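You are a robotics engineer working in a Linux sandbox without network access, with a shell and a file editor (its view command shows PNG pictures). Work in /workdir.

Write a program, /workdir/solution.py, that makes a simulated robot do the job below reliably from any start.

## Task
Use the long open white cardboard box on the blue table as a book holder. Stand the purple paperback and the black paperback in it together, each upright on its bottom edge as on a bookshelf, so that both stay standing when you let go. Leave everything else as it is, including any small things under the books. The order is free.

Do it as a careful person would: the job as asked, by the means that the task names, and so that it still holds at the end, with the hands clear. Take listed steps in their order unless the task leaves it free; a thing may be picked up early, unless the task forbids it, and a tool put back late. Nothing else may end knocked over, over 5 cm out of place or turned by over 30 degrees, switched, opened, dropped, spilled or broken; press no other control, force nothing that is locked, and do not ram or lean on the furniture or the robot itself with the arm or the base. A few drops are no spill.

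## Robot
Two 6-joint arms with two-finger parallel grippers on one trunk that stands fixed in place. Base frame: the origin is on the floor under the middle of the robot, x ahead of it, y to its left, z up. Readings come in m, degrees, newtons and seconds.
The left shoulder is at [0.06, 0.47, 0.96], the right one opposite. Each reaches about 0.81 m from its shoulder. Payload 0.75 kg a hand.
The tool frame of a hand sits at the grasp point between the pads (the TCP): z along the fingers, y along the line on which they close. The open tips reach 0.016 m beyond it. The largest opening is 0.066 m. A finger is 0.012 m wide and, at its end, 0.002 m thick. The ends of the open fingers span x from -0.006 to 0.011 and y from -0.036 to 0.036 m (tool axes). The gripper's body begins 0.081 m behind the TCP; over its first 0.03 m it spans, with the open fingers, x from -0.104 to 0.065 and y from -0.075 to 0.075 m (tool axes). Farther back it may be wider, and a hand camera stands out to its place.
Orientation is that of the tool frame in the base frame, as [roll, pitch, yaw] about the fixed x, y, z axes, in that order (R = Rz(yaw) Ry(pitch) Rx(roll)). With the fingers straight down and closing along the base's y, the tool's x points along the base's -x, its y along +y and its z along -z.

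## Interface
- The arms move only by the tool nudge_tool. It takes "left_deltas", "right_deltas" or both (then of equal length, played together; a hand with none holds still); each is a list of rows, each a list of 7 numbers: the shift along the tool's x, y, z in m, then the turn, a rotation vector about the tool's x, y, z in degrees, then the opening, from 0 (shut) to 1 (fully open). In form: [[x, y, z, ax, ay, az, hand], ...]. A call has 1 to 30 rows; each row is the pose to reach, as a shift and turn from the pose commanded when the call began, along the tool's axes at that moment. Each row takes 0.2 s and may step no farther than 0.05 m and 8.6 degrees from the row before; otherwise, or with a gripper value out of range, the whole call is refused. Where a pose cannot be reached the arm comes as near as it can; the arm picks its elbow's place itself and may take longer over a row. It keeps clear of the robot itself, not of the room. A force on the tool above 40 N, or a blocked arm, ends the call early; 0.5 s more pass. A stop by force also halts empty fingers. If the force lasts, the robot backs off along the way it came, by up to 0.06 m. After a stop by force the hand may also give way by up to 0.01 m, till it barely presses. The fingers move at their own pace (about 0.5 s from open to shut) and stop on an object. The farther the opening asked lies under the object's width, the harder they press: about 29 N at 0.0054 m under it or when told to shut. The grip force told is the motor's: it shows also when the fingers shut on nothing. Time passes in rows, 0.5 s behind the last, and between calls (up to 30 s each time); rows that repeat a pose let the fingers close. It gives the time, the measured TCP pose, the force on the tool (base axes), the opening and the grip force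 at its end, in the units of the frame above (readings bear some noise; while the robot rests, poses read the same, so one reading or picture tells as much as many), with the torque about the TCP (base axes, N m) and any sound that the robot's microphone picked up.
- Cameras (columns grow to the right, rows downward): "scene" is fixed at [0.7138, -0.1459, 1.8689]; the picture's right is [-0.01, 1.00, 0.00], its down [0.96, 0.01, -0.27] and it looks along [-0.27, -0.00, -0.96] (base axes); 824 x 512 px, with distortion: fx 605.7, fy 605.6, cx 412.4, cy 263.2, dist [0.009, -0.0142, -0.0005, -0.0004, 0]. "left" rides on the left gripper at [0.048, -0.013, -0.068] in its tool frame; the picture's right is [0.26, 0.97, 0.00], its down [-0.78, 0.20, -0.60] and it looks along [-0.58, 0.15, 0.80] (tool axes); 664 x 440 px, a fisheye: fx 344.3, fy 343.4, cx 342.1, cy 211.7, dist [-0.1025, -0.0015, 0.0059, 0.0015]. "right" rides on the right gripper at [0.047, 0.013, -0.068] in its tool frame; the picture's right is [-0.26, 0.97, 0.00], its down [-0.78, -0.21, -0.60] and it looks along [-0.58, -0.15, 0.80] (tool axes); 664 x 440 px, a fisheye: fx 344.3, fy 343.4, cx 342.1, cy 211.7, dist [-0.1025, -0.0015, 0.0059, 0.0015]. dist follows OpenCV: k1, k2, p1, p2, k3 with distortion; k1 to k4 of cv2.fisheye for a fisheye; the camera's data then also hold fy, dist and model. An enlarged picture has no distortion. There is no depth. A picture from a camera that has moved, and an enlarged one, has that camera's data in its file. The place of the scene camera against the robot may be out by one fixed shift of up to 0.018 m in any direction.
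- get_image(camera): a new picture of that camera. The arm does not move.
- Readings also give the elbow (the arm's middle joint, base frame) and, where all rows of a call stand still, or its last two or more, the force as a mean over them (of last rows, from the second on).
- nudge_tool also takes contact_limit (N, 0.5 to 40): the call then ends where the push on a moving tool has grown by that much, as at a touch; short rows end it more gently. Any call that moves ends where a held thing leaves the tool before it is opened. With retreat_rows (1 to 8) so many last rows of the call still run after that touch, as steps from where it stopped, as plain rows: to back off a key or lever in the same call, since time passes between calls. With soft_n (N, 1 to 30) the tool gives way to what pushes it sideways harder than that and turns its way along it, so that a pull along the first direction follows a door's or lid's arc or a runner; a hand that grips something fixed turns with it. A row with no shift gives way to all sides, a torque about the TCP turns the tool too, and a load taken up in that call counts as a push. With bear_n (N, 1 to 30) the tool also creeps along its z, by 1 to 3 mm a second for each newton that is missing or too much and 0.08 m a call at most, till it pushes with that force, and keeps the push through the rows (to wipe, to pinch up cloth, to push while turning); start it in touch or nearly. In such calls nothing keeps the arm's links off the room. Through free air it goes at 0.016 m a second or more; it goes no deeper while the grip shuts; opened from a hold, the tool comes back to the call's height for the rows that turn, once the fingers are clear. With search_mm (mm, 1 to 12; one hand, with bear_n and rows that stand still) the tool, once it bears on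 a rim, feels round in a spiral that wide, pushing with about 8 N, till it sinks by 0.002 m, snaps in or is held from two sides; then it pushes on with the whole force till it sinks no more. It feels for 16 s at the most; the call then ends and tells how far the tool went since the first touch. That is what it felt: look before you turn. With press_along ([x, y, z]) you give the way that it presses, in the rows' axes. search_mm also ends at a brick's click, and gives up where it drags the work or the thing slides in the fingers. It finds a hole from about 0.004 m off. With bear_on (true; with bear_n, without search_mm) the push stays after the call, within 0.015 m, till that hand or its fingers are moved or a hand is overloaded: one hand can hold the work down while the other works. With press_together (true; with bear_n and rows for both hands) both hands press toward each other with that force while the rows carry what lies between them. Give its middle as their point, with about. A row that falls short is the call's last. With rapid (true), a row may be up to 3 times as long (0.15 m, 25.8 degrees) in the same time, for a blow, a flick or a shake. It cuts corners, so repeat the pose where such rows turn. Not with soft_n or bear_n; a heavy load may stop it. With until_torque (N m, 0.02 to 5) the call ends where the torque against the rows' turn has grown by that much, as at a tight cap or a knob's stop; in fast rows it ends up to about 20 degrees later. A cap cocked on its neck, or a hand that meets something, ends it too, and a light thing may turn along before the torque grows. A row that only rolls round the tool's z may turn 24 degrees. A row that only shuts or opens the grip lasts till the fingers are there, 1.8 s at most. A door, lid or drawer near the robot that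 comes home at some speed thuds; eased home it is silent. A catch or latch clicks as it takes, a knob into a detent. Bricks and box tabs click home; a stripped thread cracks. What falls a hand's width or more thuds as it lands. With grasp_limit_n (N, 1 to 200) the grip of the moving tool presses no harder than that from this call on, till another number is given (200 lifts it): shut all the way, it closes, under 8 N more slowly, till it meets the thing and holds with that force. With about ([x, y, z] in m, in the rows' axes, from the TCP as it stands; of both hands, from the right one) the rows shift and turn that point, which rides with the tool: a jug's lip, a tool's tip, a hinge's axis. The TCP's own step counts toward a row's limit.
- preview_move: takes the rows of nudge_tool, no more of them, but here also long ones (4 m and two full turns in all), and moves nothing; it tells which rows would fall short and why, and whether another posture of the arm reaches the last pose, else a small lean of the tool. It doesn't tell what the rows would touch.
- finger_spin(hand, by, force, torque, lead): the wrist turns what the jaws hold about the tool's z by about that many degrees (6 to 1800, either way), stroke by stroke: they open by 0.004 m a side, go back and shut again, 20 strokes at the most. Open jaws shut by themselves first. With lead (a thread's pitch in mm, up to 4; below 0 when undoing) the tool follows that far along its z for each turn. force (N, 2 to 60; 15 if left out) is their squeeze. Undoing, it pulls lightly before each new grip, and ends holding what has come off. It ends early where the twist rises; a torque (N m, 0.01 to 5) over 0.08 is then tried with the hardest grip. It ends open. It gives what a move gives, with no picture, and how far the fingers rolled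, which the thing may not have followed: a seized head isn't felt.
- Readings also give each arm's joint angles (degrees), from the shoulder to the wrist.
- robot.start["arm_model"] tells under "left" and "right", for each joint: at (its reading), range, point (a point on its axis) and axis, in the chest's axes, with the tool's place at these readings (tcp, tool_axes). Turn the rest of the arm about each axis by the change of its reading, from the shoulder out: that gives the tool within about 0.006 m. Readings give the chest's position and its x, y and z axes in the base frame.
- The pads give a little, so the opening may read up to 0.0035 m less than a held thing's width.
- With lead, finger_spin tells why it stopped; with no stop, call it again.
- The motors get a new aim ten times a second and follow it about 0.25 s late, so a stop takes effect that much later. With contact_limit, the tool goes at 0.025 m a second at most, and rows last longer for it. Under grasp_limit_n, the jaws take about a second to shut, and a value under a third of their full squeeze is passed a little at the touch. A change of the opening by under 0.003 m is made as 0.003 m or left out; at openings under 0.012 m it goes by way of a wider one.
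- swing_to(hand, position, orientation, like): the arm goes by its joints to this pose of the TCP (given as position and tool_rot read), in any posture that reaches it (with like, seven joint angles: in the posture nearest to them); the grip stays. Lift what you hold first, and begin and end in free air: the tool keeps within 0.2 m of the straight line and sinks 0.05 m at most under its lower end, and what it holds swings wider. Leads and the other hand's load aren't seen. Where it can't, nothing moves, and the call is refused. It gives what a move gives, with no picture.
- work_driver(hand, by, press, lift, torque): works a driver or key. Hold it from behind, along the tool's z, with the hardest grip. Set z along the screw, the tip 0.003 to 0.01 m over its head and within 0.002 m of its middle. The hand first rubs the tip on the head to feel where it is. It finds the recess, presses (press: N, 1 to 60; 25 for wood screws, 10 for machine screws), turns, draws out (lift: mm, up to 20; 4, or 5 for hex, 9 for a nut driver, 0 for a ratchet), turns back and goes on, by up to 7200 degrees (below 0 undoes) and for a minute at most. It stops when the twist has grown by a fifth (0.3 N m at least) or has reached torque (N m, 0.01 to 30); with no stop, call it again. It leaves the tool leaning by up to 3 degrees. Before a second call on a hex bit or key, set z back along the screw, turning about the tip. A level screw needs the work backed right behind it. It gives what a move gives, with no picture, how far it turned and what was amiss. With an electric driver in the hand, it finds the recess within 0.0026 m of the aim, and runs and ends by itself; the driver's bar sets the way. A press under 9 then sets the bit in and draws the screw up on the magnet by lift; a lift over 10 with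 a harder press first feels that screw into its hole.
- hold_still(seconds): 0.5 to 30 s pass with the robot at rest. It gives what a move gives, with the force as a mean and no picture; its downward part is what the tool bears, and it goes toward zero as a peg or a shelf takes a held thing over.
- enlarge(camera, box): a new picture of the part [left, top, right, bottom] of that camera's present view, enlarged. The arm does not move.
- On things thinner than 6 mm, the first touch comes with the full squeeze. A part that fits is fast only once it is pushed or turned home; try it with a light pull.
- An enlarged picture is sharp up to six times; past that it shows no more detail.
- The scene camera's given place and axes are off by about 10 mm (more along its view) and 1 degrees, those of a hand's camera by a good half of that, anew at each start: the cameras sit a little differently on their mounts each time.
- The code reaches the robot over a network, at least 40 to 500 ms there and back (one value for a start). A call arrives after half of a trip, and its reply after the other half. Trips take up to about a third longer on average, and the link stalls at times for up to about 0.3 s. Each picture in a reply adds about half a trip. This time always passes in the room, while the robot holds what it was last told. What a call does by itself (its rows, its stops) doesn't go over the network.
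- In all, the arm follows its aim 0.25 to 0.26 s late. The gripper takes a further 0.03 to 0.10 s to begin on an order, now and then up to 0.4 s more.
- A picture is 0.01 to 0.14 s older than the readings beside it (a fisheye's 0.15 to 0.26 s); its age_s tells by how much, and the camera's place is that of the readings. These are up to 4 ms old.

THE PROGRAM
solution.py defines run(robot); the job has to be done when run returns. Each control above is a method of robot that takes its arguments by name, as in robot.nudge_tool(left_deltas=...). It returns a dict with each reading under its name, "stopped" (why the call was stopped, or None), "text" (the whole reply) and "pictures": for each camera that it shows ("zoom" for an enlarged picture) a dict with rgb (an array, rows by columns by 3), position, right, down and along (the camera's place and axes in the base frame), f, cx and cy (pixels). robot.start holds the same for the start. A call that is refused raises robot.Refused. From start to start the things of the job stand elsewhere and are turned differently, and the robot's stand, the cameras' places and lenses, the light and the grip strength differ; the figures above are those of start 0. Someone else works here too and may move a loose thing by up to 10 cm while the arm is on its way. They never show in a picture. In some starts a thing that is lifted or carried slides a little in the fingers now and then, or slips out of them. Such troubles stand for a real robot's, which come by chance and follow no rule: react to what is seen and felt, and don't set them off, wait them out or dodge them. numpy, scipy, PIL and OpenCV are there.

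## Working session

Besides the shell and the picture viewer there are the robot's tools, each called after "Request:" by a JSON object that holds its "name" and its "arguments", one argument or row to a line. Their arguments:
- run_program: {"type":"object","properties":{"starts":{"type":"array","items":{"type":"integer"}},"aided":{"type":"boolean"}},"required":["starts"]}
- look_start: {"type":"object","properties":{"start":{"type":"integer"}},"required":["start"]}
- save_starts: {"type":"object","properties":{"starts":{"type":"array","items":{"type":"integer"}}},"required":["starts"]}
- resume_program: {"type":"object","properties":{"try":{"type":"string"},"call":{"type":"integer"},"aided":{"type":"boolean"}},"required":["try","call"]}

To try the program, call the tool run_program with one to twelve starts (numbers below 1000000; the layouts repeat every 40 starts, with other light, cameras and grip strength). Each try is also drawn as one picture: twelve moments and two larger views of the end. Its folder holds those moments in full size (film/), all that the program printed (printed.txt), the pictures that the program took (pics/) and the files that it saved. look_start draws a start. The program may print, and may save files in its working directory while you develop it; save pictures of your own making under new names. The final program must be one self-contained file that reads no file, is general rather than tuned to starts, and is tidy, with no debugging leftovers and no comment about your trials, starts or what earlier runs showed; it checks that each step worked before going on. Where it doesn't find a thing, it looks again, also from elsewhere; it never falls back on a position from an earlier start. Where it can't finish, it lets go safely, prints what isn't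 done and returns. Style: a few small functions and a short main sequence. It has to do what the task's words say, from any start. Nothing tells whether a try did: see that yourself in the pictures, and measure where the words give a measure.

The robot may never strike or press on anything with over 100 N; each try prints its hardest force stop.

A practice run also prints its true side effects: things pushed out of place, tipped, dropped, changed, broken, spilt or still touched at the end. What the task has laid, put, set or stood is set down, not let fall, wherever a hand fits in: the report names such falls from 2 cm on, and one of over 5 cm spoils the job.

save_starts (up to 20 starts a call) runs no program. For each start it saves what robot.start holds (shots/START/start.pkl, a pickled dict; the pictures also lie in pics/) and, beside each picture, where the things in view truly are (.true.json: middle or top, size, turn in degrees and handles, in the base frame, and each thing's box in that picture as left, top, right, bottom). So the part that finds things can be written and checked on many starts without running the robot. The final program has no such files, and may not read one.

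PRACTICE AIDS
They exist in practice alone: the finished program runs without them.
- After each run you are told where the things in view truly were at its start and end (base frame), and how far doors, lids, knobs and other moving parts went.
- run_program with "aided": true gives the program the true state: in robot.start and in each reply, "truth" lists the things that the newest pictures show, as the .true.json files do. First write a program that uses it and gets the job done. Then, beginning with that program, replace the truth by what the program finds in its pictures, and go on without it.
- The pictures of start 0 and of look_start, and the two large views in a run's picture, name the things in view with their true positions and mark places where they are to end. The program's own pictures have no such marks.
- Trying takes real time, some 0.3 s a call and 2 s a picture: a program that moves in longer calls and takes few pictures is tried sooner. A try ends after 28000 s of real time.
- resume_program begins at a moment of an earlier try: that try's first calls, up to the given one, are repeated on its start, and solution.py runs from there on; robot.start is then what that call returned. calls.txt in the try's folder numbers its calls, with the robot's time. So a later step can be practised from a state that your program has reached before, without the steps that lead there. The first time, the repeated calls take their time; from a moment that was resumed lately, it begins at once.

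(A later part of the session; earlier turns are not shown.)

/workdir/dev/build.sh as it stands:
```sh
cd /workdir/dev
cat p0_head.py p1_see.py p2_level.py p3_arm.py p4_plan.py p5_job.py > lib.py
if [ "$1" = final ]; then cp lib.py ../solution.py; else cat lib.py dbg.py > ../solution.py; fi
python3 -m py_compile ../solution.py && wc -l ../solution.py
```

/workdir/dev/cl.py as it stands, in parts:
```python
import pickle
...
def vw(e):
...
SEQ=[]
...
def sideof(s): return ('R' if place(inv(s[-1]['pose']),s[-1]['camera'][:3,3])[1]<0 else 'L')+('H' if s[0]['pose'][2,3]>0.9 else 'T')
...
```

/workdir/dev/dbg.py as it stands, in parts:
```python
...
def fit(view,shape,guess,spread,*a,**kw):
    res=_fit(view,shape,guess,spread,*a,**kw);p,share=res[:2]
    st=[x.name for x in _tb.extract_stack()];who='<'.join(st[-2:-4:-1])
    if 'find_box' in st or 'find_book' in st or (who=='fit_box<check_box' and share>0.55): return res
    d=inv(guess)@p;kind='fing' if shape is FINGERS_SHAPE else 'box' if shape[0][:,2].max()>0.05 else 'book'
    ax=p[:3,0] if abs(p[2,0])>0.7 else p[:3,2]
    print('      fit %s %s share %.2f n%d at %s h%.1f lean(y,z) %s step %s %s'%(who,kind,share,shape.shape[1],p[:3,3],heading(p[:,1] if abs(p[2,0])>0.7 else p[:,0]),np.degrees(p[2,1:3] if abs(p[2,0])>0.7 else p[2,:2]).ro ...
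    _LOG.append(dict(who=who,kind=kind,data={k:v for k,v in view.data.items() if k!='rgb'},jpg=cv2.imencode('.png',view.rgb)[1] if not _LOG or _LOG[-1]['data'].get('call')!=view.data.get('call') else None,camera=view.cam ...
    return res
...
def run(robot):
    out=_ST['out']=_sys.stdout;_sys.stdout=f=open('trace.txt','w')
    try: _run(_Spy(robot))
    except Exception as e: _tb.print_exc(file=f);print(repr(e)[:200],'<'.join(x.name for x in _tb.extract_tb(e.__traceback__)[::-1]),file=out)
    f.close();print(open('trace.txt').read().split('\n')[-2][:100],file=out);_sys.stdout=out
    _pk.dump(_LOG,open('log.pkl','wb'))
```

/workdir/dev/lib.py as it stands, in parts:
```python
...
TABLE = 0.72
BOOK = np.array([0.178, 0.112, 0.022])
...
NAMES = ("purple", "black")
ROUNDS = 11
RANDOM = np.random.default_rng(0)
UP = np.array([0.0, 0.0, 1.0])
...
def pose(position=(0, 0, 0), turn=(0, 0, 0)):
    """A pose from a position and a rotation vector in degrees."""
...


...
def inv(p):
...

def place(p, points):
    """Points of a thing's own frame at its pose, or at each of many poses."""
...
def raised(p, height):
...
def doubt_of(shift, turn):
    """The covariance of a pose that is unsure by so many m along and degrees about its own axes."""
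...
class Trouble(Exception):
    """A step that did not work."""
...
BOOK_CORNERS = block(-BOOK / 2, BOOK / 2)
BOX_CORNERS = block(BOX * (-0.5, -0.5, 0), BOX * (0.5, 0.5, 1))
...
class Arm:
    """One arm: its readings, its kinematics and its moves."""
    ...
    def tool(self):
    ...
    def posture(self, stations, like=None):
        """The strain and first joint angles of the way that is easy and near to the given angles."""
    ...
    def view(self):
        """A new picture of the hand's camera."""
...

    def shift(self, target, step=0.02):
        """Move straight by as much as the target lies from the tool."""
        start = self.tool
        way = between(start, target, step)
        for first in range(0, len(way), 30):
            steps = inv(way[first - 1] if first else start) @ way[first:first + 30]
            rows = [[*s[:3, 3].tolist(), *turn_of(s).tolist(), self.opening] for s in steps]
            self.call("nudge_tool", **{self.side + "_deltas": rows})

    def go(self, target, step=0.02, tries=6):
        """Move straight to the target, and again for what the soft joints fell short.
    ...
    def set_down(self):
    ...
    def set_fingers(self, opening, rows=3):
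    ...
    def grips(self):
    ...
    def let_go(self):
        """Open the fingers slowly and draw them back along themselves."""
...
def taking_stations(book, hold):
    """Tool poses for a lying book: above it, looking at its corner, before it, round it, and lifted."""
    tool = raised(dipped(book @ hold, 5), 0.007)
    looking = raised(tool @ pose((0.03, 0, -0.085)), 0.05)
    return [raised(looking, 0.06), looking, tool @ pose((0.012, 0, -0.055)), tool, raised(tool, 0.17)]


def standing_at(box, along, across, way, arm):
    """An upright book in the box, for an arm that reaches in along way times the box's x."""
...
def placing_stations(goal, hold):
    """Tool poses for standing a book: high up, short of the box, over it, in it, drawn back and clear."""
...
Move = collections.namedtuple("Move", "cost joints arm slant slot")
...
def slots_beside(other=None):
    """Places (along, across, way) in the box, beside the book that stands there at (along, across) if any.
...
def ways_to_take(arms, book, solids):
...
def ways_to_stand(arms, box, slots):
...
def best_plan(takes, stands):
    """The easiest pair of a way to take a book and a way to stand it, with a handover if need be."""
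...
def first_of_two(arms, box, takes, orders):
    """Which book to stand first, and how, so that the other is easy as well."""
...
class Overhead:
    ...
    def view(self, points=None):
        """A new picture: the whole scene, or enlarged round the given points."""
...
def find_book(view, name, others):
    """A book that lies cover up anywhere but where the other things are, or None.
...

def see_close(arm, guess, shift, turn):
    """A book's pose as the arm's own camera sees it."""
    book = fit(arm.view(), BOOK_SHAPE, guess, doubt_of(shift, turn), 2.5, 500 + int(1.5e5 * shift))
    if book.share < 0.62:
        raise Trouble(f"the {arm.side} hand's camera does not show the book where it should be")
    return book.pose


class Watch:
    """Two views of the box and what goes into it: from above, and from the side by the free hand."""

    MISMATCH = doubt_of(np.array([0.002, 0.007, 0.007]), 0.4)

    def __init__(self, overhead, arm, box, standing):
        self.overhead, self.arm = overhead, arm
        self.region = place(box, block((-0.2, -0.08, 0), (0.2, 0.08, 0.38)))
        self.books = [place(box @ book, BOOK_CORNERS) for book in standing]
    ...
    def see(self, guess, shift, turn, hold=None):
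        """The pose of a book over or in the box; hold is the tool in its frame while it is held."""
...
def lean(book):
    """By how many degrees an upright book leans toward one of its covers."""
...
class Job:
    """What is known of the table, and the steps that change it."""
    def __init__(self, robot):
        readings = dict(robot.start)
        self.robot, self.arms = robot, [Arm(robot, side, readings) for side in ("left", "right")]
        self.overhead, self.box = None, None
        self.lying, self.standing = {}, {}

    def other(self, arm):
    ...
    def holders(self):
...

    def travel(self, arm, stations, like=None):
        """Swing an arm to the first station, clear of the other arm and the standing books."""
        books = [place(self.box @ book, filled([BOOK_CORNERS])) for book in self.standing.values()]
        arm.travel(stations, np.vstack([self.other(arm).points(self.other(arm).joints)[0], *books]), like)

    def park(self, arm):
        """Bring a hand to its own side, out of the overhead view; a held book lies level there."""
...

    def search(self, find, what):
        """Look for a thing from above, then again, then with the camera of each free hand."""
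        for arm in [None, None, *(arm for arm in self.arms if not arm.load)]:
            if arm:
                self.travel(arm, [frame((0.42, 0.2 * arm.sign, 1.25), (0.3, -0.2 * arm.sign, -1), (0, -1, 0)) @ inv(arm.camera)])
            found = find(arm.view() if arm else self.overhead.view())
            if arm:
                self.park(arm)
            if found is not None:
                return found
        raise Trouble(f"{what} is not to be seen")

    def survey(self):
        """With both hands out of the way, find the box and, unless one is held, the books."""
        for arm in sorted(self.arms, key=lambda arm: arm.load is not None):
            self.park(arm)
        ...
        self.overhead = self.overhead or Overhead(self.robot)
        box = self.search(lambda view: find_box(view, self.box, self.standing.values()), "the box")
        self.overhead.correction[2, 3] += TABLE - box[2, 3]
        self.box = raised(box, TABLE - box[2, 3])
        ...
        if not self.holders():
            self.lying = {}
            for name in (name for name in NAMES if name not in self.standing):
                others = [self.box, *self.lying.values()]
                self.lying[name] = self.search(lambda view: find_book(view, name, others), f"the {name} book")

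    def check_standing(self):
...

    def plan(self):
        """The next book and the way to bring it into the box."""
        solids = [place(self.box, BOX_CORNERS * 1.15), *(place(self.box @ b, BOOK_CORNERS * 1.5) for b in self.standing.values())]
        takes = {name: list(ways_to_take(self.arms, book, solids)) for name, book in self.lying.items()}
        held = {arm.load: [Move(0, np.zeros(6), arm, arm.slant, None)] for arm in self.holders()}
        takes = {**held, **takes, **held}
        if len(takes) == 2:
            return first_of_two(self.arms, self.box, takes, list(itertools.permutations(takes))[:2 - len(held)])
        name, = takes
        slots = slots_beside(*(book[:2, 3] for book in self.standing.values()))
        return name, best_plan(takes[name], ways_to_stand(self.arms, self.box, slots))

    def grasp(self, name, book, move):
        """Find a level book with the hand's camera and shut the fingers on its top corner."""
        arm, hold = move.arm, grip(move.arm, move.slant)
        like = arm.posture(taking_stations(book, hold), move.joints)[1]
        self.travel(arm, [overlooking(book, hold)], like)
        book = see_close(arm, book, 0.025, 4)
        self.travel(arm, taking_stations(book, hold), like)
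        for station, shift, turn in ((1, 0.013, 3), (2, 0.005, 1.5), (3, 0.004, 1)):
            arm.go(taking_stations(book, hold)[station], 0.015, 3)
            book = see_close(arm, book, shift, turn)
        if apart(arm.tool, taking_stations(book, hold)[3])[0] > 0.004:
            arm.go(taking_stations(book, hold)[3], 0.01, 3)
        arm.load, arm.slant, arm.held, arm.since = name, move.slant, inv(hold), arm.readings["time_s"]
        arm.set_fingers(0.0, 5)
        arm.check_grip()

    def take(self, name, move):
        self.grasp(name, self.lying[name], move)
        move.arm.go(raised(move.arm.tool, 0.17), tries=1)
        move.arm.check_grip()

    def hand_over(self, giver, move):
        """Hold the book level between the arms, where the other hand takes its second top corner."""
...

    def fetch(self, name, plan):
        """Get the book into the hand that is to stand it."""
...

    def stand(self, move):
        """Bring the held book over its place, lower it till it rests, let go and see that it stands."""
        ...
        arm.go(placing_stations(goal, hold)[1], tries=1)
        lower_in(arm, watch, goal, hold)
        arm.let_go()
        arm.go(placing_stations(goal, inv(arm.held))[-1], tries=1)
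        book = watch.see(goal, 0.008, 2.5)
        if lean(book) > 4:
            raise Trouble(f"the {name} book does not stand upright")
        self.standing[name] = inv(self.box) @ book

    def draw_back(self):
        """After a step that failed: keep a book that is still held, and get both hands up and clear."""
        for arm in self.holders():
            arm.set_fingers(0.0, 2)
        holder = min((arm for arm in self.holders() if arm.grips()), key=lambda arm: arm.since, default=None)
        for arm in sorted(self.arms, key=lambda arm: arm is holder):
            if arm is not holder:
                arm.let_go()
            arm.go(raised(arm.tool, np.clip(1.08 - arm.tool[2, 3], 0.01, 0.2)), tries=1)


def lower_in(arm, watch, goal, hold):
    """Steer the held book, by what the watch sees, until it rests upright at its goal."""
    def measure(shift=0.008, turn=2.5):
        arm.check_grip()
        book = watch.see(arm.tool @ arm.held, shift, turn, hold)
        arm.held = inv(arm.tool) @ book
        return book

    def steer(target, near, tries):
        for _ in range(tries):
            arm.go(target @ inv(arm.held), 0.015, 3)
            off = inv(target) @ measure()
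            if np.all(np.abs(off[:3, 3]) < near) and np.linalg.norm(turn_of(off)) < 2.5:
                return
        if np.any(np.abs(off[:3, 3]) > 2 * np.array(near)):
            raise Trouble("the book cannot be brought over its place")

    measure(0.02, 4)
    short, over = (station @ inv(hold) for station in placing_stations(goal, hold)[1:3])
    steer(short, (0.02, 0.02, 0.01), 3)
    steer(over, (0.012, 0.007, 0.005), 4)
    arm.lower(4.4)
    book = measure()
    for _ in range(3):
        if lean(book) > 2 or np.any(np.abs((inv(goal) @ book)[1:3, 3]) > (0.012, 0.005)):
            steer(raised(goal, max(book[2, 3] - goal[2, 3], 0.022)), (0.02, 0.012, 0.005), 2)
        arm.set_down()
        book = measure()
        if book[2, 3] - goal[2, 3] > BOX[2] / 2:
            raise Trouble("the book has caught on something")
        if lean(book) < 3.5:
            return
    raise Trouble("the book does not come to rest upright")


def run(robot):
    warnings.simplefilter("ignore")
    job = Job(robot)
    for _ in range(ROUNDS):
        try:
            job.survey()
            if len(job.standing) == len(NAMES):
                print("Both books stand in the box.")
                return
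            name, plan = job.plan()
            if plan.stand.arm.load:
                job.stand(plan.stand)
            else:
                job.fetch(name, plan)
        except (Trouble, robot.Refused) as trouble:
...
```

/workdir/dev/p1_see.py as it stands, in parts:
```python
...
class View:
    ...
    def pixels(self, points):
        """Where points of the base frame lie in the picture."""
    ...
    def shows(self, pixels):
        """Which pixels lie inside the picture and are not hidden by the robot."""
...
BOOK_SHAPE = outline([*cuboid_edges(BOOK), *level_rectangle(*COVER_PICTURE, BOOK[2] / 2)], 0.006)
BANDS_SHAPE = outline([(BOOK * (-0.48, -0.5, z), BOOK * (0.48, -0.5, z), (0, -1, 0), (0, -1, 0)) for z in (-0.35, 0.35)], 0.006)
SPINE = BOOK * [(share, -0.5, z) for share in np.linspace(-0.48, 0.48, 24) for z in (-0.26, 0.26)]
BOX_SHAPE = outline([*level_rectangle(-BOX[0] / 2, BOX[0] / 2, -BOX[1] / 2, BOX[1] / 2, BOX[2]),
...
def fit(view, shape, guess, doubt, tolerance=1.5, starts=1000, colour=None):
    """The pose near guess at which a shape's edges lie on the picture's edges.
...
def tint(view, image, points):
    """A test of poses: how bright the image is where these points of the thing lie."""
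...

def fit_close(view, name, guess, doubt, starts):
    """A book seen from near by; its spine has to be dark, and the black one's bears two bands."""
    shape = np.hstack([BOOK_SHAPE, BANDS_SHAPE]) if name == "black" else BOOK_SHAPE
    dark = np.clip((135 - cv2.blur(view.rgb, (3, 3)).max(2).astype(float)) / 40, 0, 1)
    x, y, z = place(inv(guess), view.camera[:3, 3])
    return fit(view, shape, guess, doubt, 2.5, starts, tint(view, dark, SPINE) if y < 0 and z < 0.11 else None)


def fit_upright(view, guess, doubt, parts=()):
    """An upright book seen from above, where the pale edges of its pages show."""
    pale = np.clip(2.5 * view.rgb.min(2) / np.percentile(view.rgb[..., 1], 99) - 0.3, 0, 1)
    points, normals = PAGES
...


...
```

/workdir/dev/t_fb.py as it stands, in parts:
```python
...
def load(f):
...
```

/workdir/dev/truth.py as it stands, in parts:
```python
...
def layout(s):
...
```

View /workdir/view/a.png

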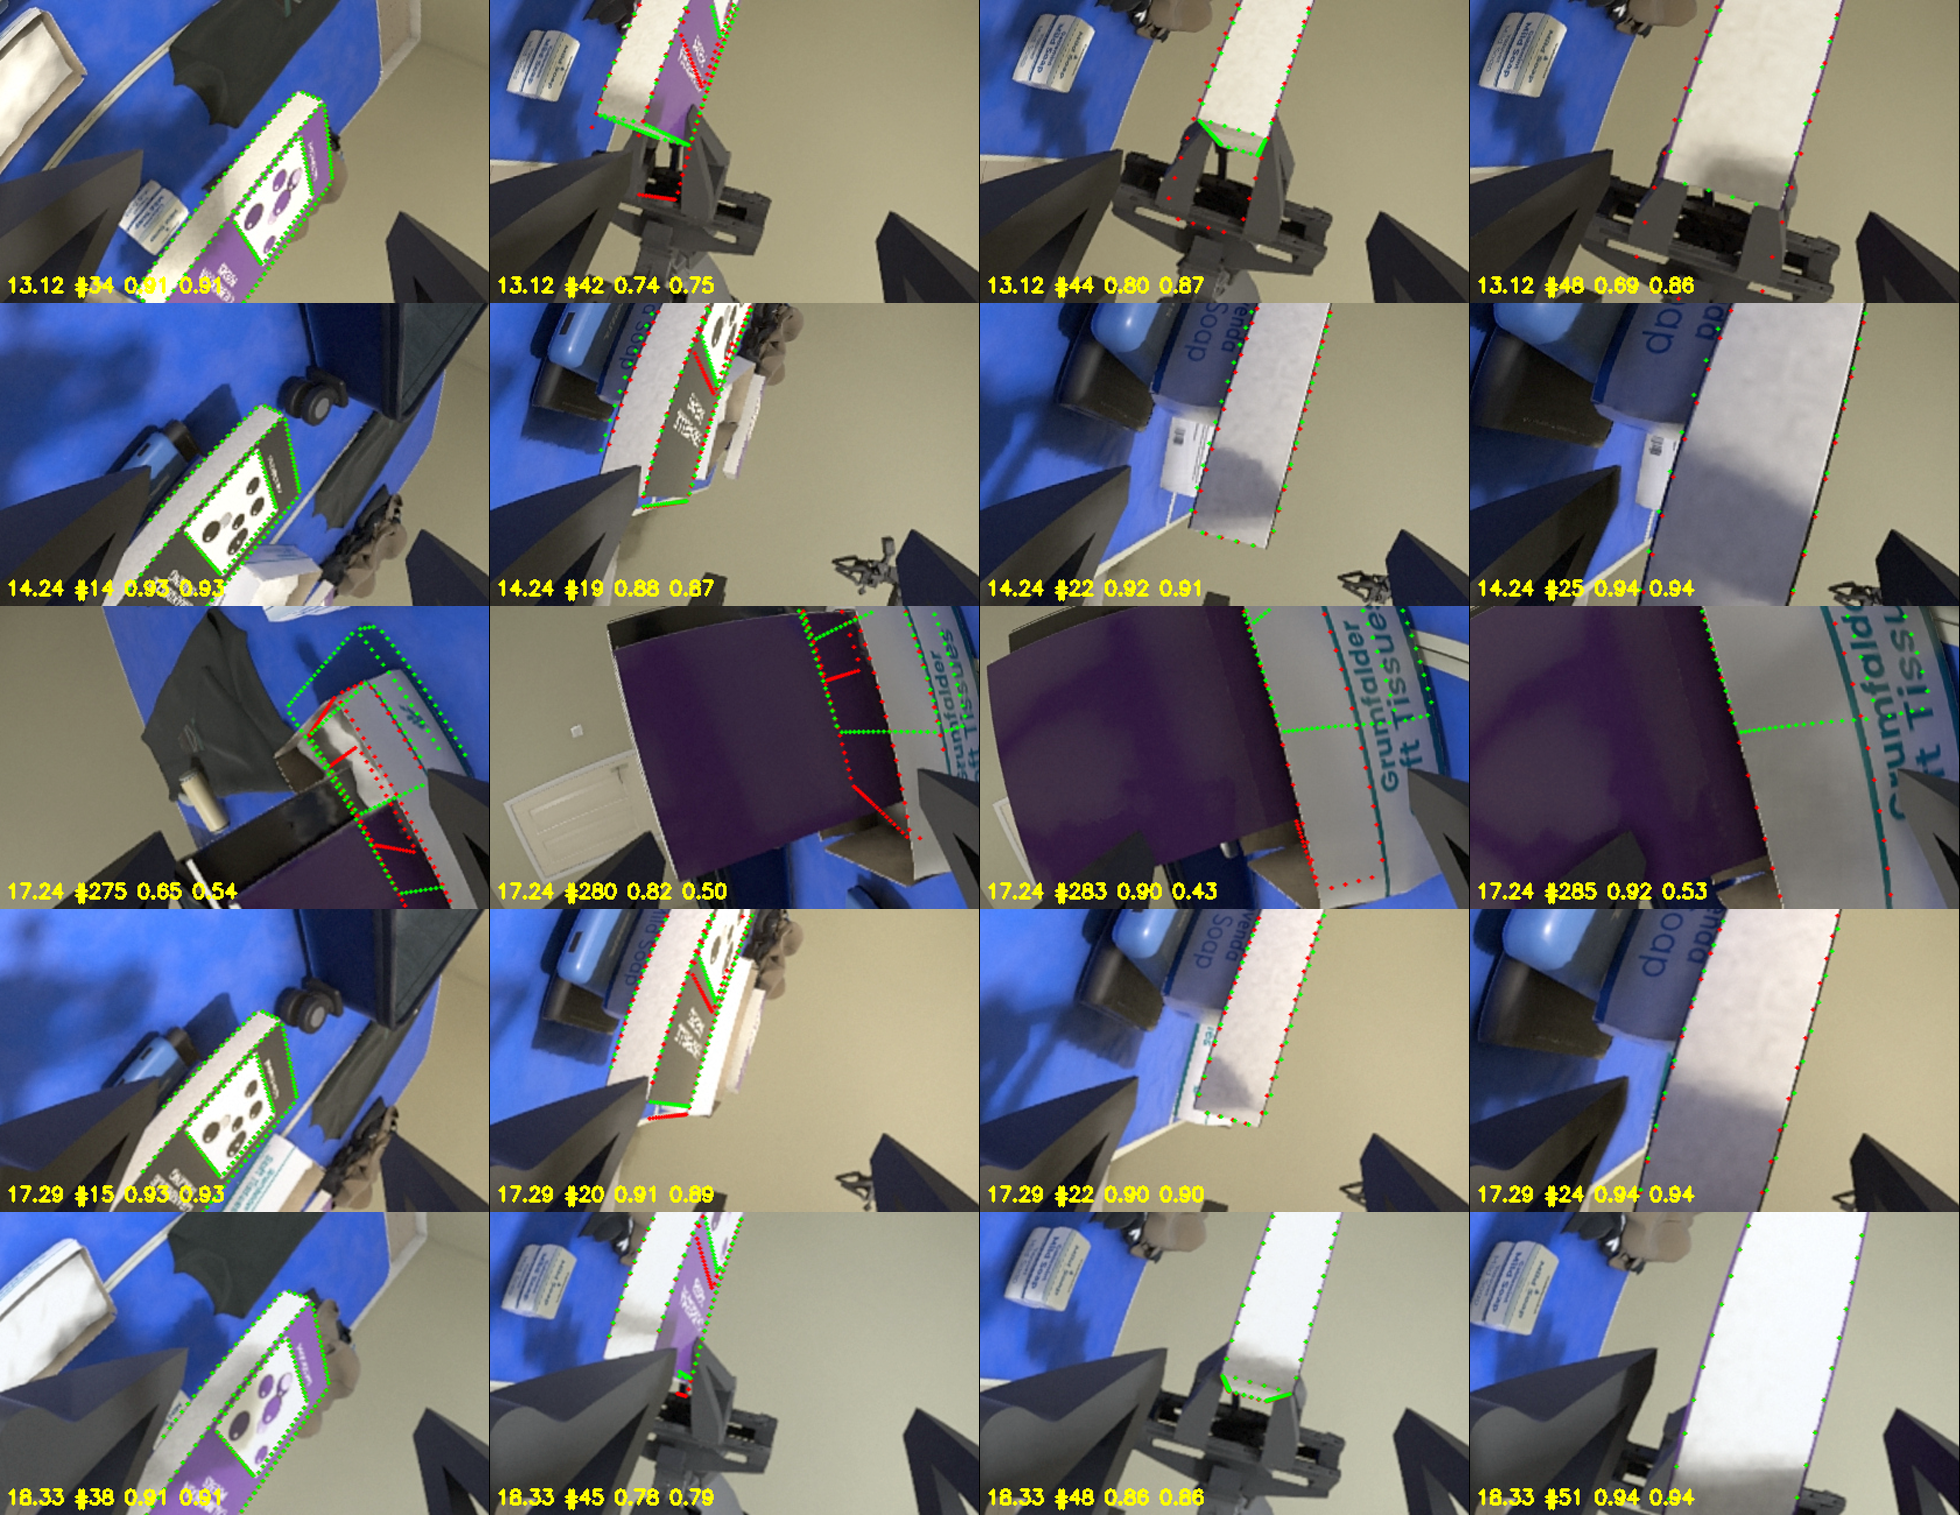

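```bash
cd /workdir/dev; python3 - <<'EOF'
s=open('p1_see.py').read()
a=s.index('def fit_close(');b=s.index('def fit_upright(')
s=s[:a]+'''def fit_close(view, name, guess, doubt, starts):
    """A book seen from near by. From the side its spine has to be dark and its pages pale."""
    shape = np.hstack([BOOK_SHAPE, BANDS_SHAPE]) if name == "black" else BOOK_SHAPE
    _, side, height = place(inv(guess), view.camera[:3, 3])
    image = cv2.blur(view.rgb, (3, 3)) / np.percentile(view.rgb[..., 1], 80)
    suits = np.clip((image.min(2) - 0.2) / 0.15 if side > 0 else (0.85 - image.max(2)) / 0.25, 0, 1)
    colour = tint(view, suits, FORE_EDGE * (1, np.sign(side), 1))
    return fit(view, shape, guess, doubt, 2.5, starts, colour if height < 0.11 else None)


'''+s[b:]
s=s.replace("SPINE = BOOK * [(share, -0.5, z)","FORE_EDGE = BOOK * [(share, 0.5, z)")
open('p1_see.py','w').write(s)
EOF
sh build.sh; cat > t_cl9.py <<'EOF'
from cl import *
R={}
for s in SEQ:
    if len(s)<4 or s[0]['data']['call']==275 or s[0]['run']=='18.35': continue
    for k,e in enumerate(s):
        v=vw(e);_,side,h=place(inv(e['pose']),v.camera[:3,3]);ref=np.percentile(v.rgb[...,1],80)
        image=cv2.blur(v.rgb,(3,3))/ref;px=v.pixels(place(e['pose'],FORE_EDGE*(1,np.sign(side),1)));px=px[v.shows(px)].round().astype(int)
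        val=(image.min(2) if side>0 else image.max(2))[px[:,1],px[:,0]]
        R.setdefault((sideof(s),k),[]).append((ref,h,np.percentile(val,15 if side>0 else 85)))
for k in sorted(R):
    a=np.array(R[k]);print(k,'ref',a[:,0].min(),a[:,0].max(),'h',a[:,1].min().round(3),a[:,1].max().round(3),'val',np.sort(a[:,2])[[0,1,2,-3,-2,-1]].round(2))
EOF
python3 t_cl9.py
```

```text
1163 ../solution.py
('LH', 0) ref 126.0 157.0 h 0.124 0.168 val [0.7  0.85 0.86 0.93 0.96 1.02]
('LH', 1) ref 131.0 161.0 h 0.052 0.065 val [0.86 1.1  1.16 1.41 1.42 1.49]
('LH', 2) ref 127.0 160.0 h -0.012 0.01 val [0.34 0.68 0.69 0.81 0.92 1.4 ]
('LH', 3) ref 132.0 168.0 h -0.007 0.003 val [0.25 0.5  0.51 0.74 0.99 1.03]
('LT', 0) ref 105.0 172.0 h 0.138 0.163 val [0.86 1.22 1.22 1.39 1.39 1.4 ]
('LT', 1) ref 125.0 187.0 h 0.051 0.072 val [1.06 1.11 1.15 1.26 1.29 1.3 ]
('LT', 2) ref 120.0 195.0 h -0.005 0.012 val [0.72 0.73 0.73 1.18 1.18 1.18]
('LT', 3) ref 115.0 204.0 h -0.007 0.008 val [0.48 0.51 0.52 0.62 0.63 0.65]
('RH', 0) ref 126.0 162.0 h 0.134 0.179 val [0.34 0.41 0.43 0.74 0.74 0.76]
('RH', 1) ref 148.0 203.0 h 0.053 0.077 val [0.2  0.23 0.25 0.45 0.46 0.6 ]
('RH', 2) ref 138.0 190.0 h -0.013 0.004 val [0.15 0.15 0.16 0.22 0.23 0.41]
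('RH', 3) ref 132.0 197.0 h -0.008 0.008 val [0.15 0.15 0.18 0.25 0.25 0.26]
('RT', 0) ref 122.0 178.0 h 0.142 0.167 val [0.66 0.67 0.68 0.75 0.76 0.78]
('RT', 1) ref 144.0 217.0 h 0.055 0.076 val [0.3  0.3  0.31 0.39 0.39 0.39]
('RT', 2) ref 142.0 208.0 h -0.003 0.018 val [0.3  0.3  0.31 0.38 0.38 0.41]
('RT', 3) ref 144.0 191.0 h -0.008 0.013 val [0.28 0.29 0.29 0.38 0.39 0.4 ]
```

```bash
cd /workdir/dev; python3 - <<'EOF'
def sub(s,a,b):
    assert s.count(a)==1,(s.count(a),a)
    return s.replace(a,b)
s=open('p0_head.py').read()
s=sub(s,"ROUNDS = 11\n","ROUNDS, STEPS_PER_BOOK = 18, 7\n")
open('p0_head.py','w').write(s)

s=open('p4_plan.py').read()
s=sub(s,"looking = raised(tool @ pose((0.03, 0, -0.085)), 0.05)\n    return [raised(looking, 0.06)","looking = raised(tool @ pose((0.032, 0, -0.1)), 0.055)\n    return [raised(looking, 0.055)")
open('p4_plan.py','w').write(s)

s=open('p5_job.py').read()
a=s.index('def see_close(');b=s.index('class Watch')
s=s[:a]+'''def see_close(arm, name, guess, shift, turn):
    """A book's pose as the arm's own camera sees it."""
    book = fit_close(arm.view(), name, guess, doubt_of(shift, turn), 500 + int(1.5e5 * shift))
    if book.share < 0.62:
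        raise Trouble(f"the {arm.side} hand's camera does not show the {name} book where it should be")
    if book.pose[2, 3] < TABLE + 0.04:
        raise Trouble(f"the {name} book lies too low to get a finger under it")
    return book.pose


'''+s[b:]
s=sub(s,"        self.lying, self.standing = {}, {}\n","        self.lying, self.standing, self.steps = {}, {}, collections.Counter()\n")
s=sub(s,'''    def travel(self, arm, stations, like=None):
        """Swing an arm''','''    def wanted(self):
        """The books that are not in the box and have not been given up."""
        return [name for name in NAMES if name not in self.standing and self.steps[name] < STEPS_PER_BOOK]

    def slots(self):
        return slots_beside(*(book[:2, 3] for book in self.standing.values()))

    def travel(self, arm, stations, like=None):
        """Swing an arm''')
s=sub(s,"def search(self, find, what):","def search(self, find):")
s=sub(s,'''            if found is not None:
                return found
        raise Trouble(f"{what} is not to be seen")
''','''            if found is not None:
                break
        return found
''')
s=sub(s,'''self.standing.values()), "the box")
''','''self.standing.values()))
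        if box is None:
            raise Trouble("the box is not to be seen")
''')
s=sub(s,'''            self.lying = {}
            for name in (name for name in NAMES if name not in self.standing):
                others = [self.box, *self.lying.values()]
                self.lying[name] = self.search(lambda view: find_book(view, name, others), f"the {name} book")
''','''            self.find_books()

    def find_books(self):
        self.lying = {}
        for name in self.wanted():
            book = self.search(lambda view: find_book(view, name, [self.box, *self.lying.values()]))
            if book is None:
                print(f"The {name} book is not to be seen.")
                self.steps[name] += 3
            else:
                self.lying[name] = book
''')
a=s.index('    def plan(self):');b=s.index('    def grasp(')
s=s[:a]+'''    def plan(self):
        """The next book and the way to bring it into the box."""
        solids = [place(self.box, BOX_CORNERS * 1.15), *(place(self.box @ b, BOOK_CORNERS * 1.5) for b in self.standing.values())]
        takes = {name: list(ways_to_take(self.arms, book, solids)) for name, book in self.lying.items()}
        held = {arm.load: [Move(0, np.zeros(6), arm, arm.slant, None)] for arm in self.holders()}
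        takes.update(held)
        if len(takes) == 2:
            orders = [order for order in itertools.permutations(takes) if order[1] not in held]
            return first_of_two(self.arms, self.box, takes, orders)
        name, = takes
        return name, best_plan(takes[name], ways_to_stand(self.arms, self.box, self.slots()))

    def advance(self):
        """Take the next step: fetch a book, or stand the one that is held."""
        if not self.lying:
            return
        name, plan = self.plan()
        self.steps[name] += 1
        if plan.cost > 8:
            raise Trouble(f"the {name} book or the box is out of reach")
        if plan.stand.arm.load:
            self.stand(plan.stand)
            return
        if not self.holders():
            self.take(name, plan.take)
        if plan.stand.arm is not plan.take.arm:
            self.hand_over(plan.take.arm, plan.stand)

'''+s[b:]
s=sub(s,"see_close(arm, book, 0.025, 4)","see_close(arm, name, book, 0.025, 4)")
s=sub(s,"see_close(arm, book, shift, turn)","see_close(arm, name, book, shift, turn)")
s=sub(s,'''        self.grasp(name, self.lying[name], move)
''','''        self.grasp(name, self.lying[name], move)
        self.lying[name] = move.arm.tool @ move.arm.held
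''')
a=s.index('    def fetch(');b=s.index('    def stand(')
s=s[:a]+s[b:]
s=sub(s,'''        lower_in(arm, watch, goal, hold)
        arm.let_go()
        arm.go(placing_stations(goal, inv(arm.held))[-1], tries=1)
        book = watch.see(goal, 0.008, 2.5)
        if lean(book) > 4:
            raise Trouble(f"the {name} book does not stand upright")
        self.standing[name] = inv(self.box) @ book
''','''        book = lower_in(arm, watch, goal, hold)
        self.standing[name] = inv(self.box) @ book
        arm.let_go()
        arm.go(placing_stations(goal, inv(arm.held))[-1], tries=1)
        self.standing[name] = inv(self.box) @ watch.see(book, 0.008, 2.5)
''')
a=s.index('    def draw_back(');b=s.index('def lower_in(')
s=s[:a]+'''    def draw_back(self):
        """After a step that failed: keep a book that is still held, and get both hands up and clear."""
        for arm in self.holders():
            with arm.regardless():
                arm.set_fingers(0.0, 2)
        holder = min((arm for arm in self.holders() if arm.grips()), key=lambda arm: arm.since, default=None)
        for arm in sorted(self.arms, key=lambda arm: arm is holder):
            with arm.regardless():
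                if arm is not holder and (arm.load or arm.tool[2, 3] < 1.08):
                    arm.let_go()
                arm.go(raised(arm.tool, np.clip(1.08 - arm.tool[2, 3], 0, 0.2)), tries=1)

    def put_away(self, arm):
        """Set a book that is still held down gently: where it was taken or, if that is out of reach, in the box."""
        hold = inv(arm.held)
        ways = [[raised(self.lying[arm.load] @ hold, height) for height in (0.17, 0.04)],
                *(placing_stations(standing_at(self.box, *slot, arm), hold)[:3] for slot in self.slots())]
        stations = min(ways, key=lambda way: max(1, arm.posture(way)[0]))
        self.travel(arm, stations)
        for station in stations[1:]:
            arm.go(station)
        arm.set_down()
        arm.let_go()
        self.draw_back()

    def finish(self):
        """Let go of what is still held, take the hands away and say how the job stands."""
        for arm in self.arms:
            with arm.regardless():
                if arm.load:
                    self.put_away(arm)
                self.park(arm)
        for name in NAMES:
            if name in self.standing and lean(self.standing[name]) < 5:
                print(f"The {name} book stands in the box.")
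            else:
                print(f"Not done: the {name} book does not stand upright in the box.")


'''+s[b:]
s=sub(s,'''        if lean(book) < 3.5:
            return
''','''        if lean(book) < 3.5:
            return book
''')
a=s.index('def run(')
s=s[:a]+'''def run(robot):
    warnings.simplefilter("ignore")
    job = Job(robot)
    for _ in range(ROUNDS):
        try:
            job.survey()
            if not job.wanted() or any(arm.load not in job.wanted() for arm in job.holders()):
                break
            job.advance()
        except (Trouble, robot.Refused) as trouble:
            print(f"Trouble: {trouble}.")
            job.draw_back()
    job.finish()
'''
open('p5_job.py','w').write(s)

s=open('p3_arm.py').read()
s=sub(s,'''    def shift(self, target''','''    def regardless(self):
        """A context in which a failed move is passed over."""
        return contextlib.suppress(Trouble, self.robot.Refused)

    def shift(self, target''')
open('p3_arm.py','w').write(s)

s=open('dbg.py').read()
s=s.replace("print(open('trace.txt').read().split('\\n')[-2][:100],file=out)","print(*open('trace.txt').read().split('\\n')[-3:-1],file=out)")
s=s.replace("'<'.join(st[-2:-4:-1])","'<'.join([x for x in st if x!='fit_close'][-2:-4:-1])")
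open('dbg.py','w').write(s)
EOF
sh build.sh; cat > t_plan3.py <<'EOF'
from lib import *
import pickle
from truth import *
from multiprocessing import Pool
d=pickle.load(open('../shots/0/start.pkl','rb'));arms=[Arm(None,side,d) for side in ('left','right')]
def job(s):
    T=layout(s);box=pose((*T[2]['centre'][:2],TABLE),(0,0,T[2]['yaw']));B={n:pose(t['centre'],(0,0,h)) for n,t,h in zip(NAMES,T,(-7.5,-4.3))}
    solids=[place(box,BOX_CORNERS*1.15)]
    takes={n:list(ways_to_take(arms,B[n],solids)) for n in NAMES};name,p=first_of_two(arms,box,takes,list(itertools.permutations(takes)))
    q=best_plan(takes[NAMES[name=='purple']],ways_to_stand(arms,box,slots_beside(p.stand.slot)))
    pl=lambda p:'%s%d %s%d %.2f'%(p.take.arm.side[0],p.take.slant,p.stand.arm.side[0],p.stand.slant,p.cost)
    return '%d %s %s | %s'%(s,name[0],pl(p),pl(q))
if __name__=='__main__':
    r=Pool(2).map(job,range(40))
    for i in range(0,40,3): print('    '.join(r[i:i+3]))
EOF
OMP_NUM_THREADS=1 python3 t_plan3.py
```

```text
1215 ../solution.py
0 b l60 l60 0.29 | r75 r75 0.36    1 b l60 l60 0.32 | r45 l60 1.11    2 p r45 l75 1.30 | l60 l60 0.57
3 b l60 r75 1.21 | r60 r60 0.41    4 p r60 r60 0.31 | l60 l60 0.37    5 b l45 l45 0.37 | r60 l45 1.23
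6 p r60 r60 0.32 | l75 l75 0.52    7 b l60 r60 1.13 | r60 r60 0.31    8 b l75 l75 0.40 | r60 l45 1.26
9 p r60 l75 1.21 | l60 l60 0.34    10 b l45 l45 0.39 | r60 l45 1.14    11 b l60 r60 1.13 | r60 r60 0.32
12 p r60 l60 1.12 | l60 l60 0.30    13 b l60 l60 0.28 | r60 r60 0.35    14 p r60 r60 0.30 | l45 r75 1.38
15 p r60 l60 1.13 | l60 l60 0.30    16 p r45 r45 0.37 | l60 r45 1.17    17 b l60 r75 1.89 | r75 r75 0.46
18 p r60 l75 1.15 | l60 l60 0.49    19 b l60 r75 1.16 | r60 r60 0.51    20 b l45 l45 0.38 | r60 l45 1.16
21 b l45 l45 0.67 | r60 l45 1.26    22 p r60 r60 0.34 | l60 l60 0.53    23 p r45 r45 0.37 | l60 r75 1.19
24 p r60 l75 1.19 | l60 l60 0.31    25 b l75 l75 0.64 | r60 r60 0.32    26 p r45 r45 0.73 | l60 r75 1.32
27 p r60 l60 1.11 | l60 l60 0.31    28 p r75 r75 0.57 | l75 l75 0.46    29 b l60 r60 1.13 | r60 r60 0.32
30 p r60 l60 1.15 | l60 l60 0.32    31 b l60 l60 0.30 | r75 r75 0.56    32 p r60 l75 1.35 | l75 l75 1.38
33 p r60 l60 1.11 | l60 l60 0.31    34 p r60 r60 0.32 | l60 r45 1.14    35 p r75 r75 0.39 | l60 r75 1.34
36 p r60 r60 0.35 | l60 r75 1.18    37 b l60 r60 1.13 | r60 r60 0.31    38 b l60 r60 1.13 | r60 r60 0.32
39 p r45 l75 1.16 | l60 l60 0.43
```

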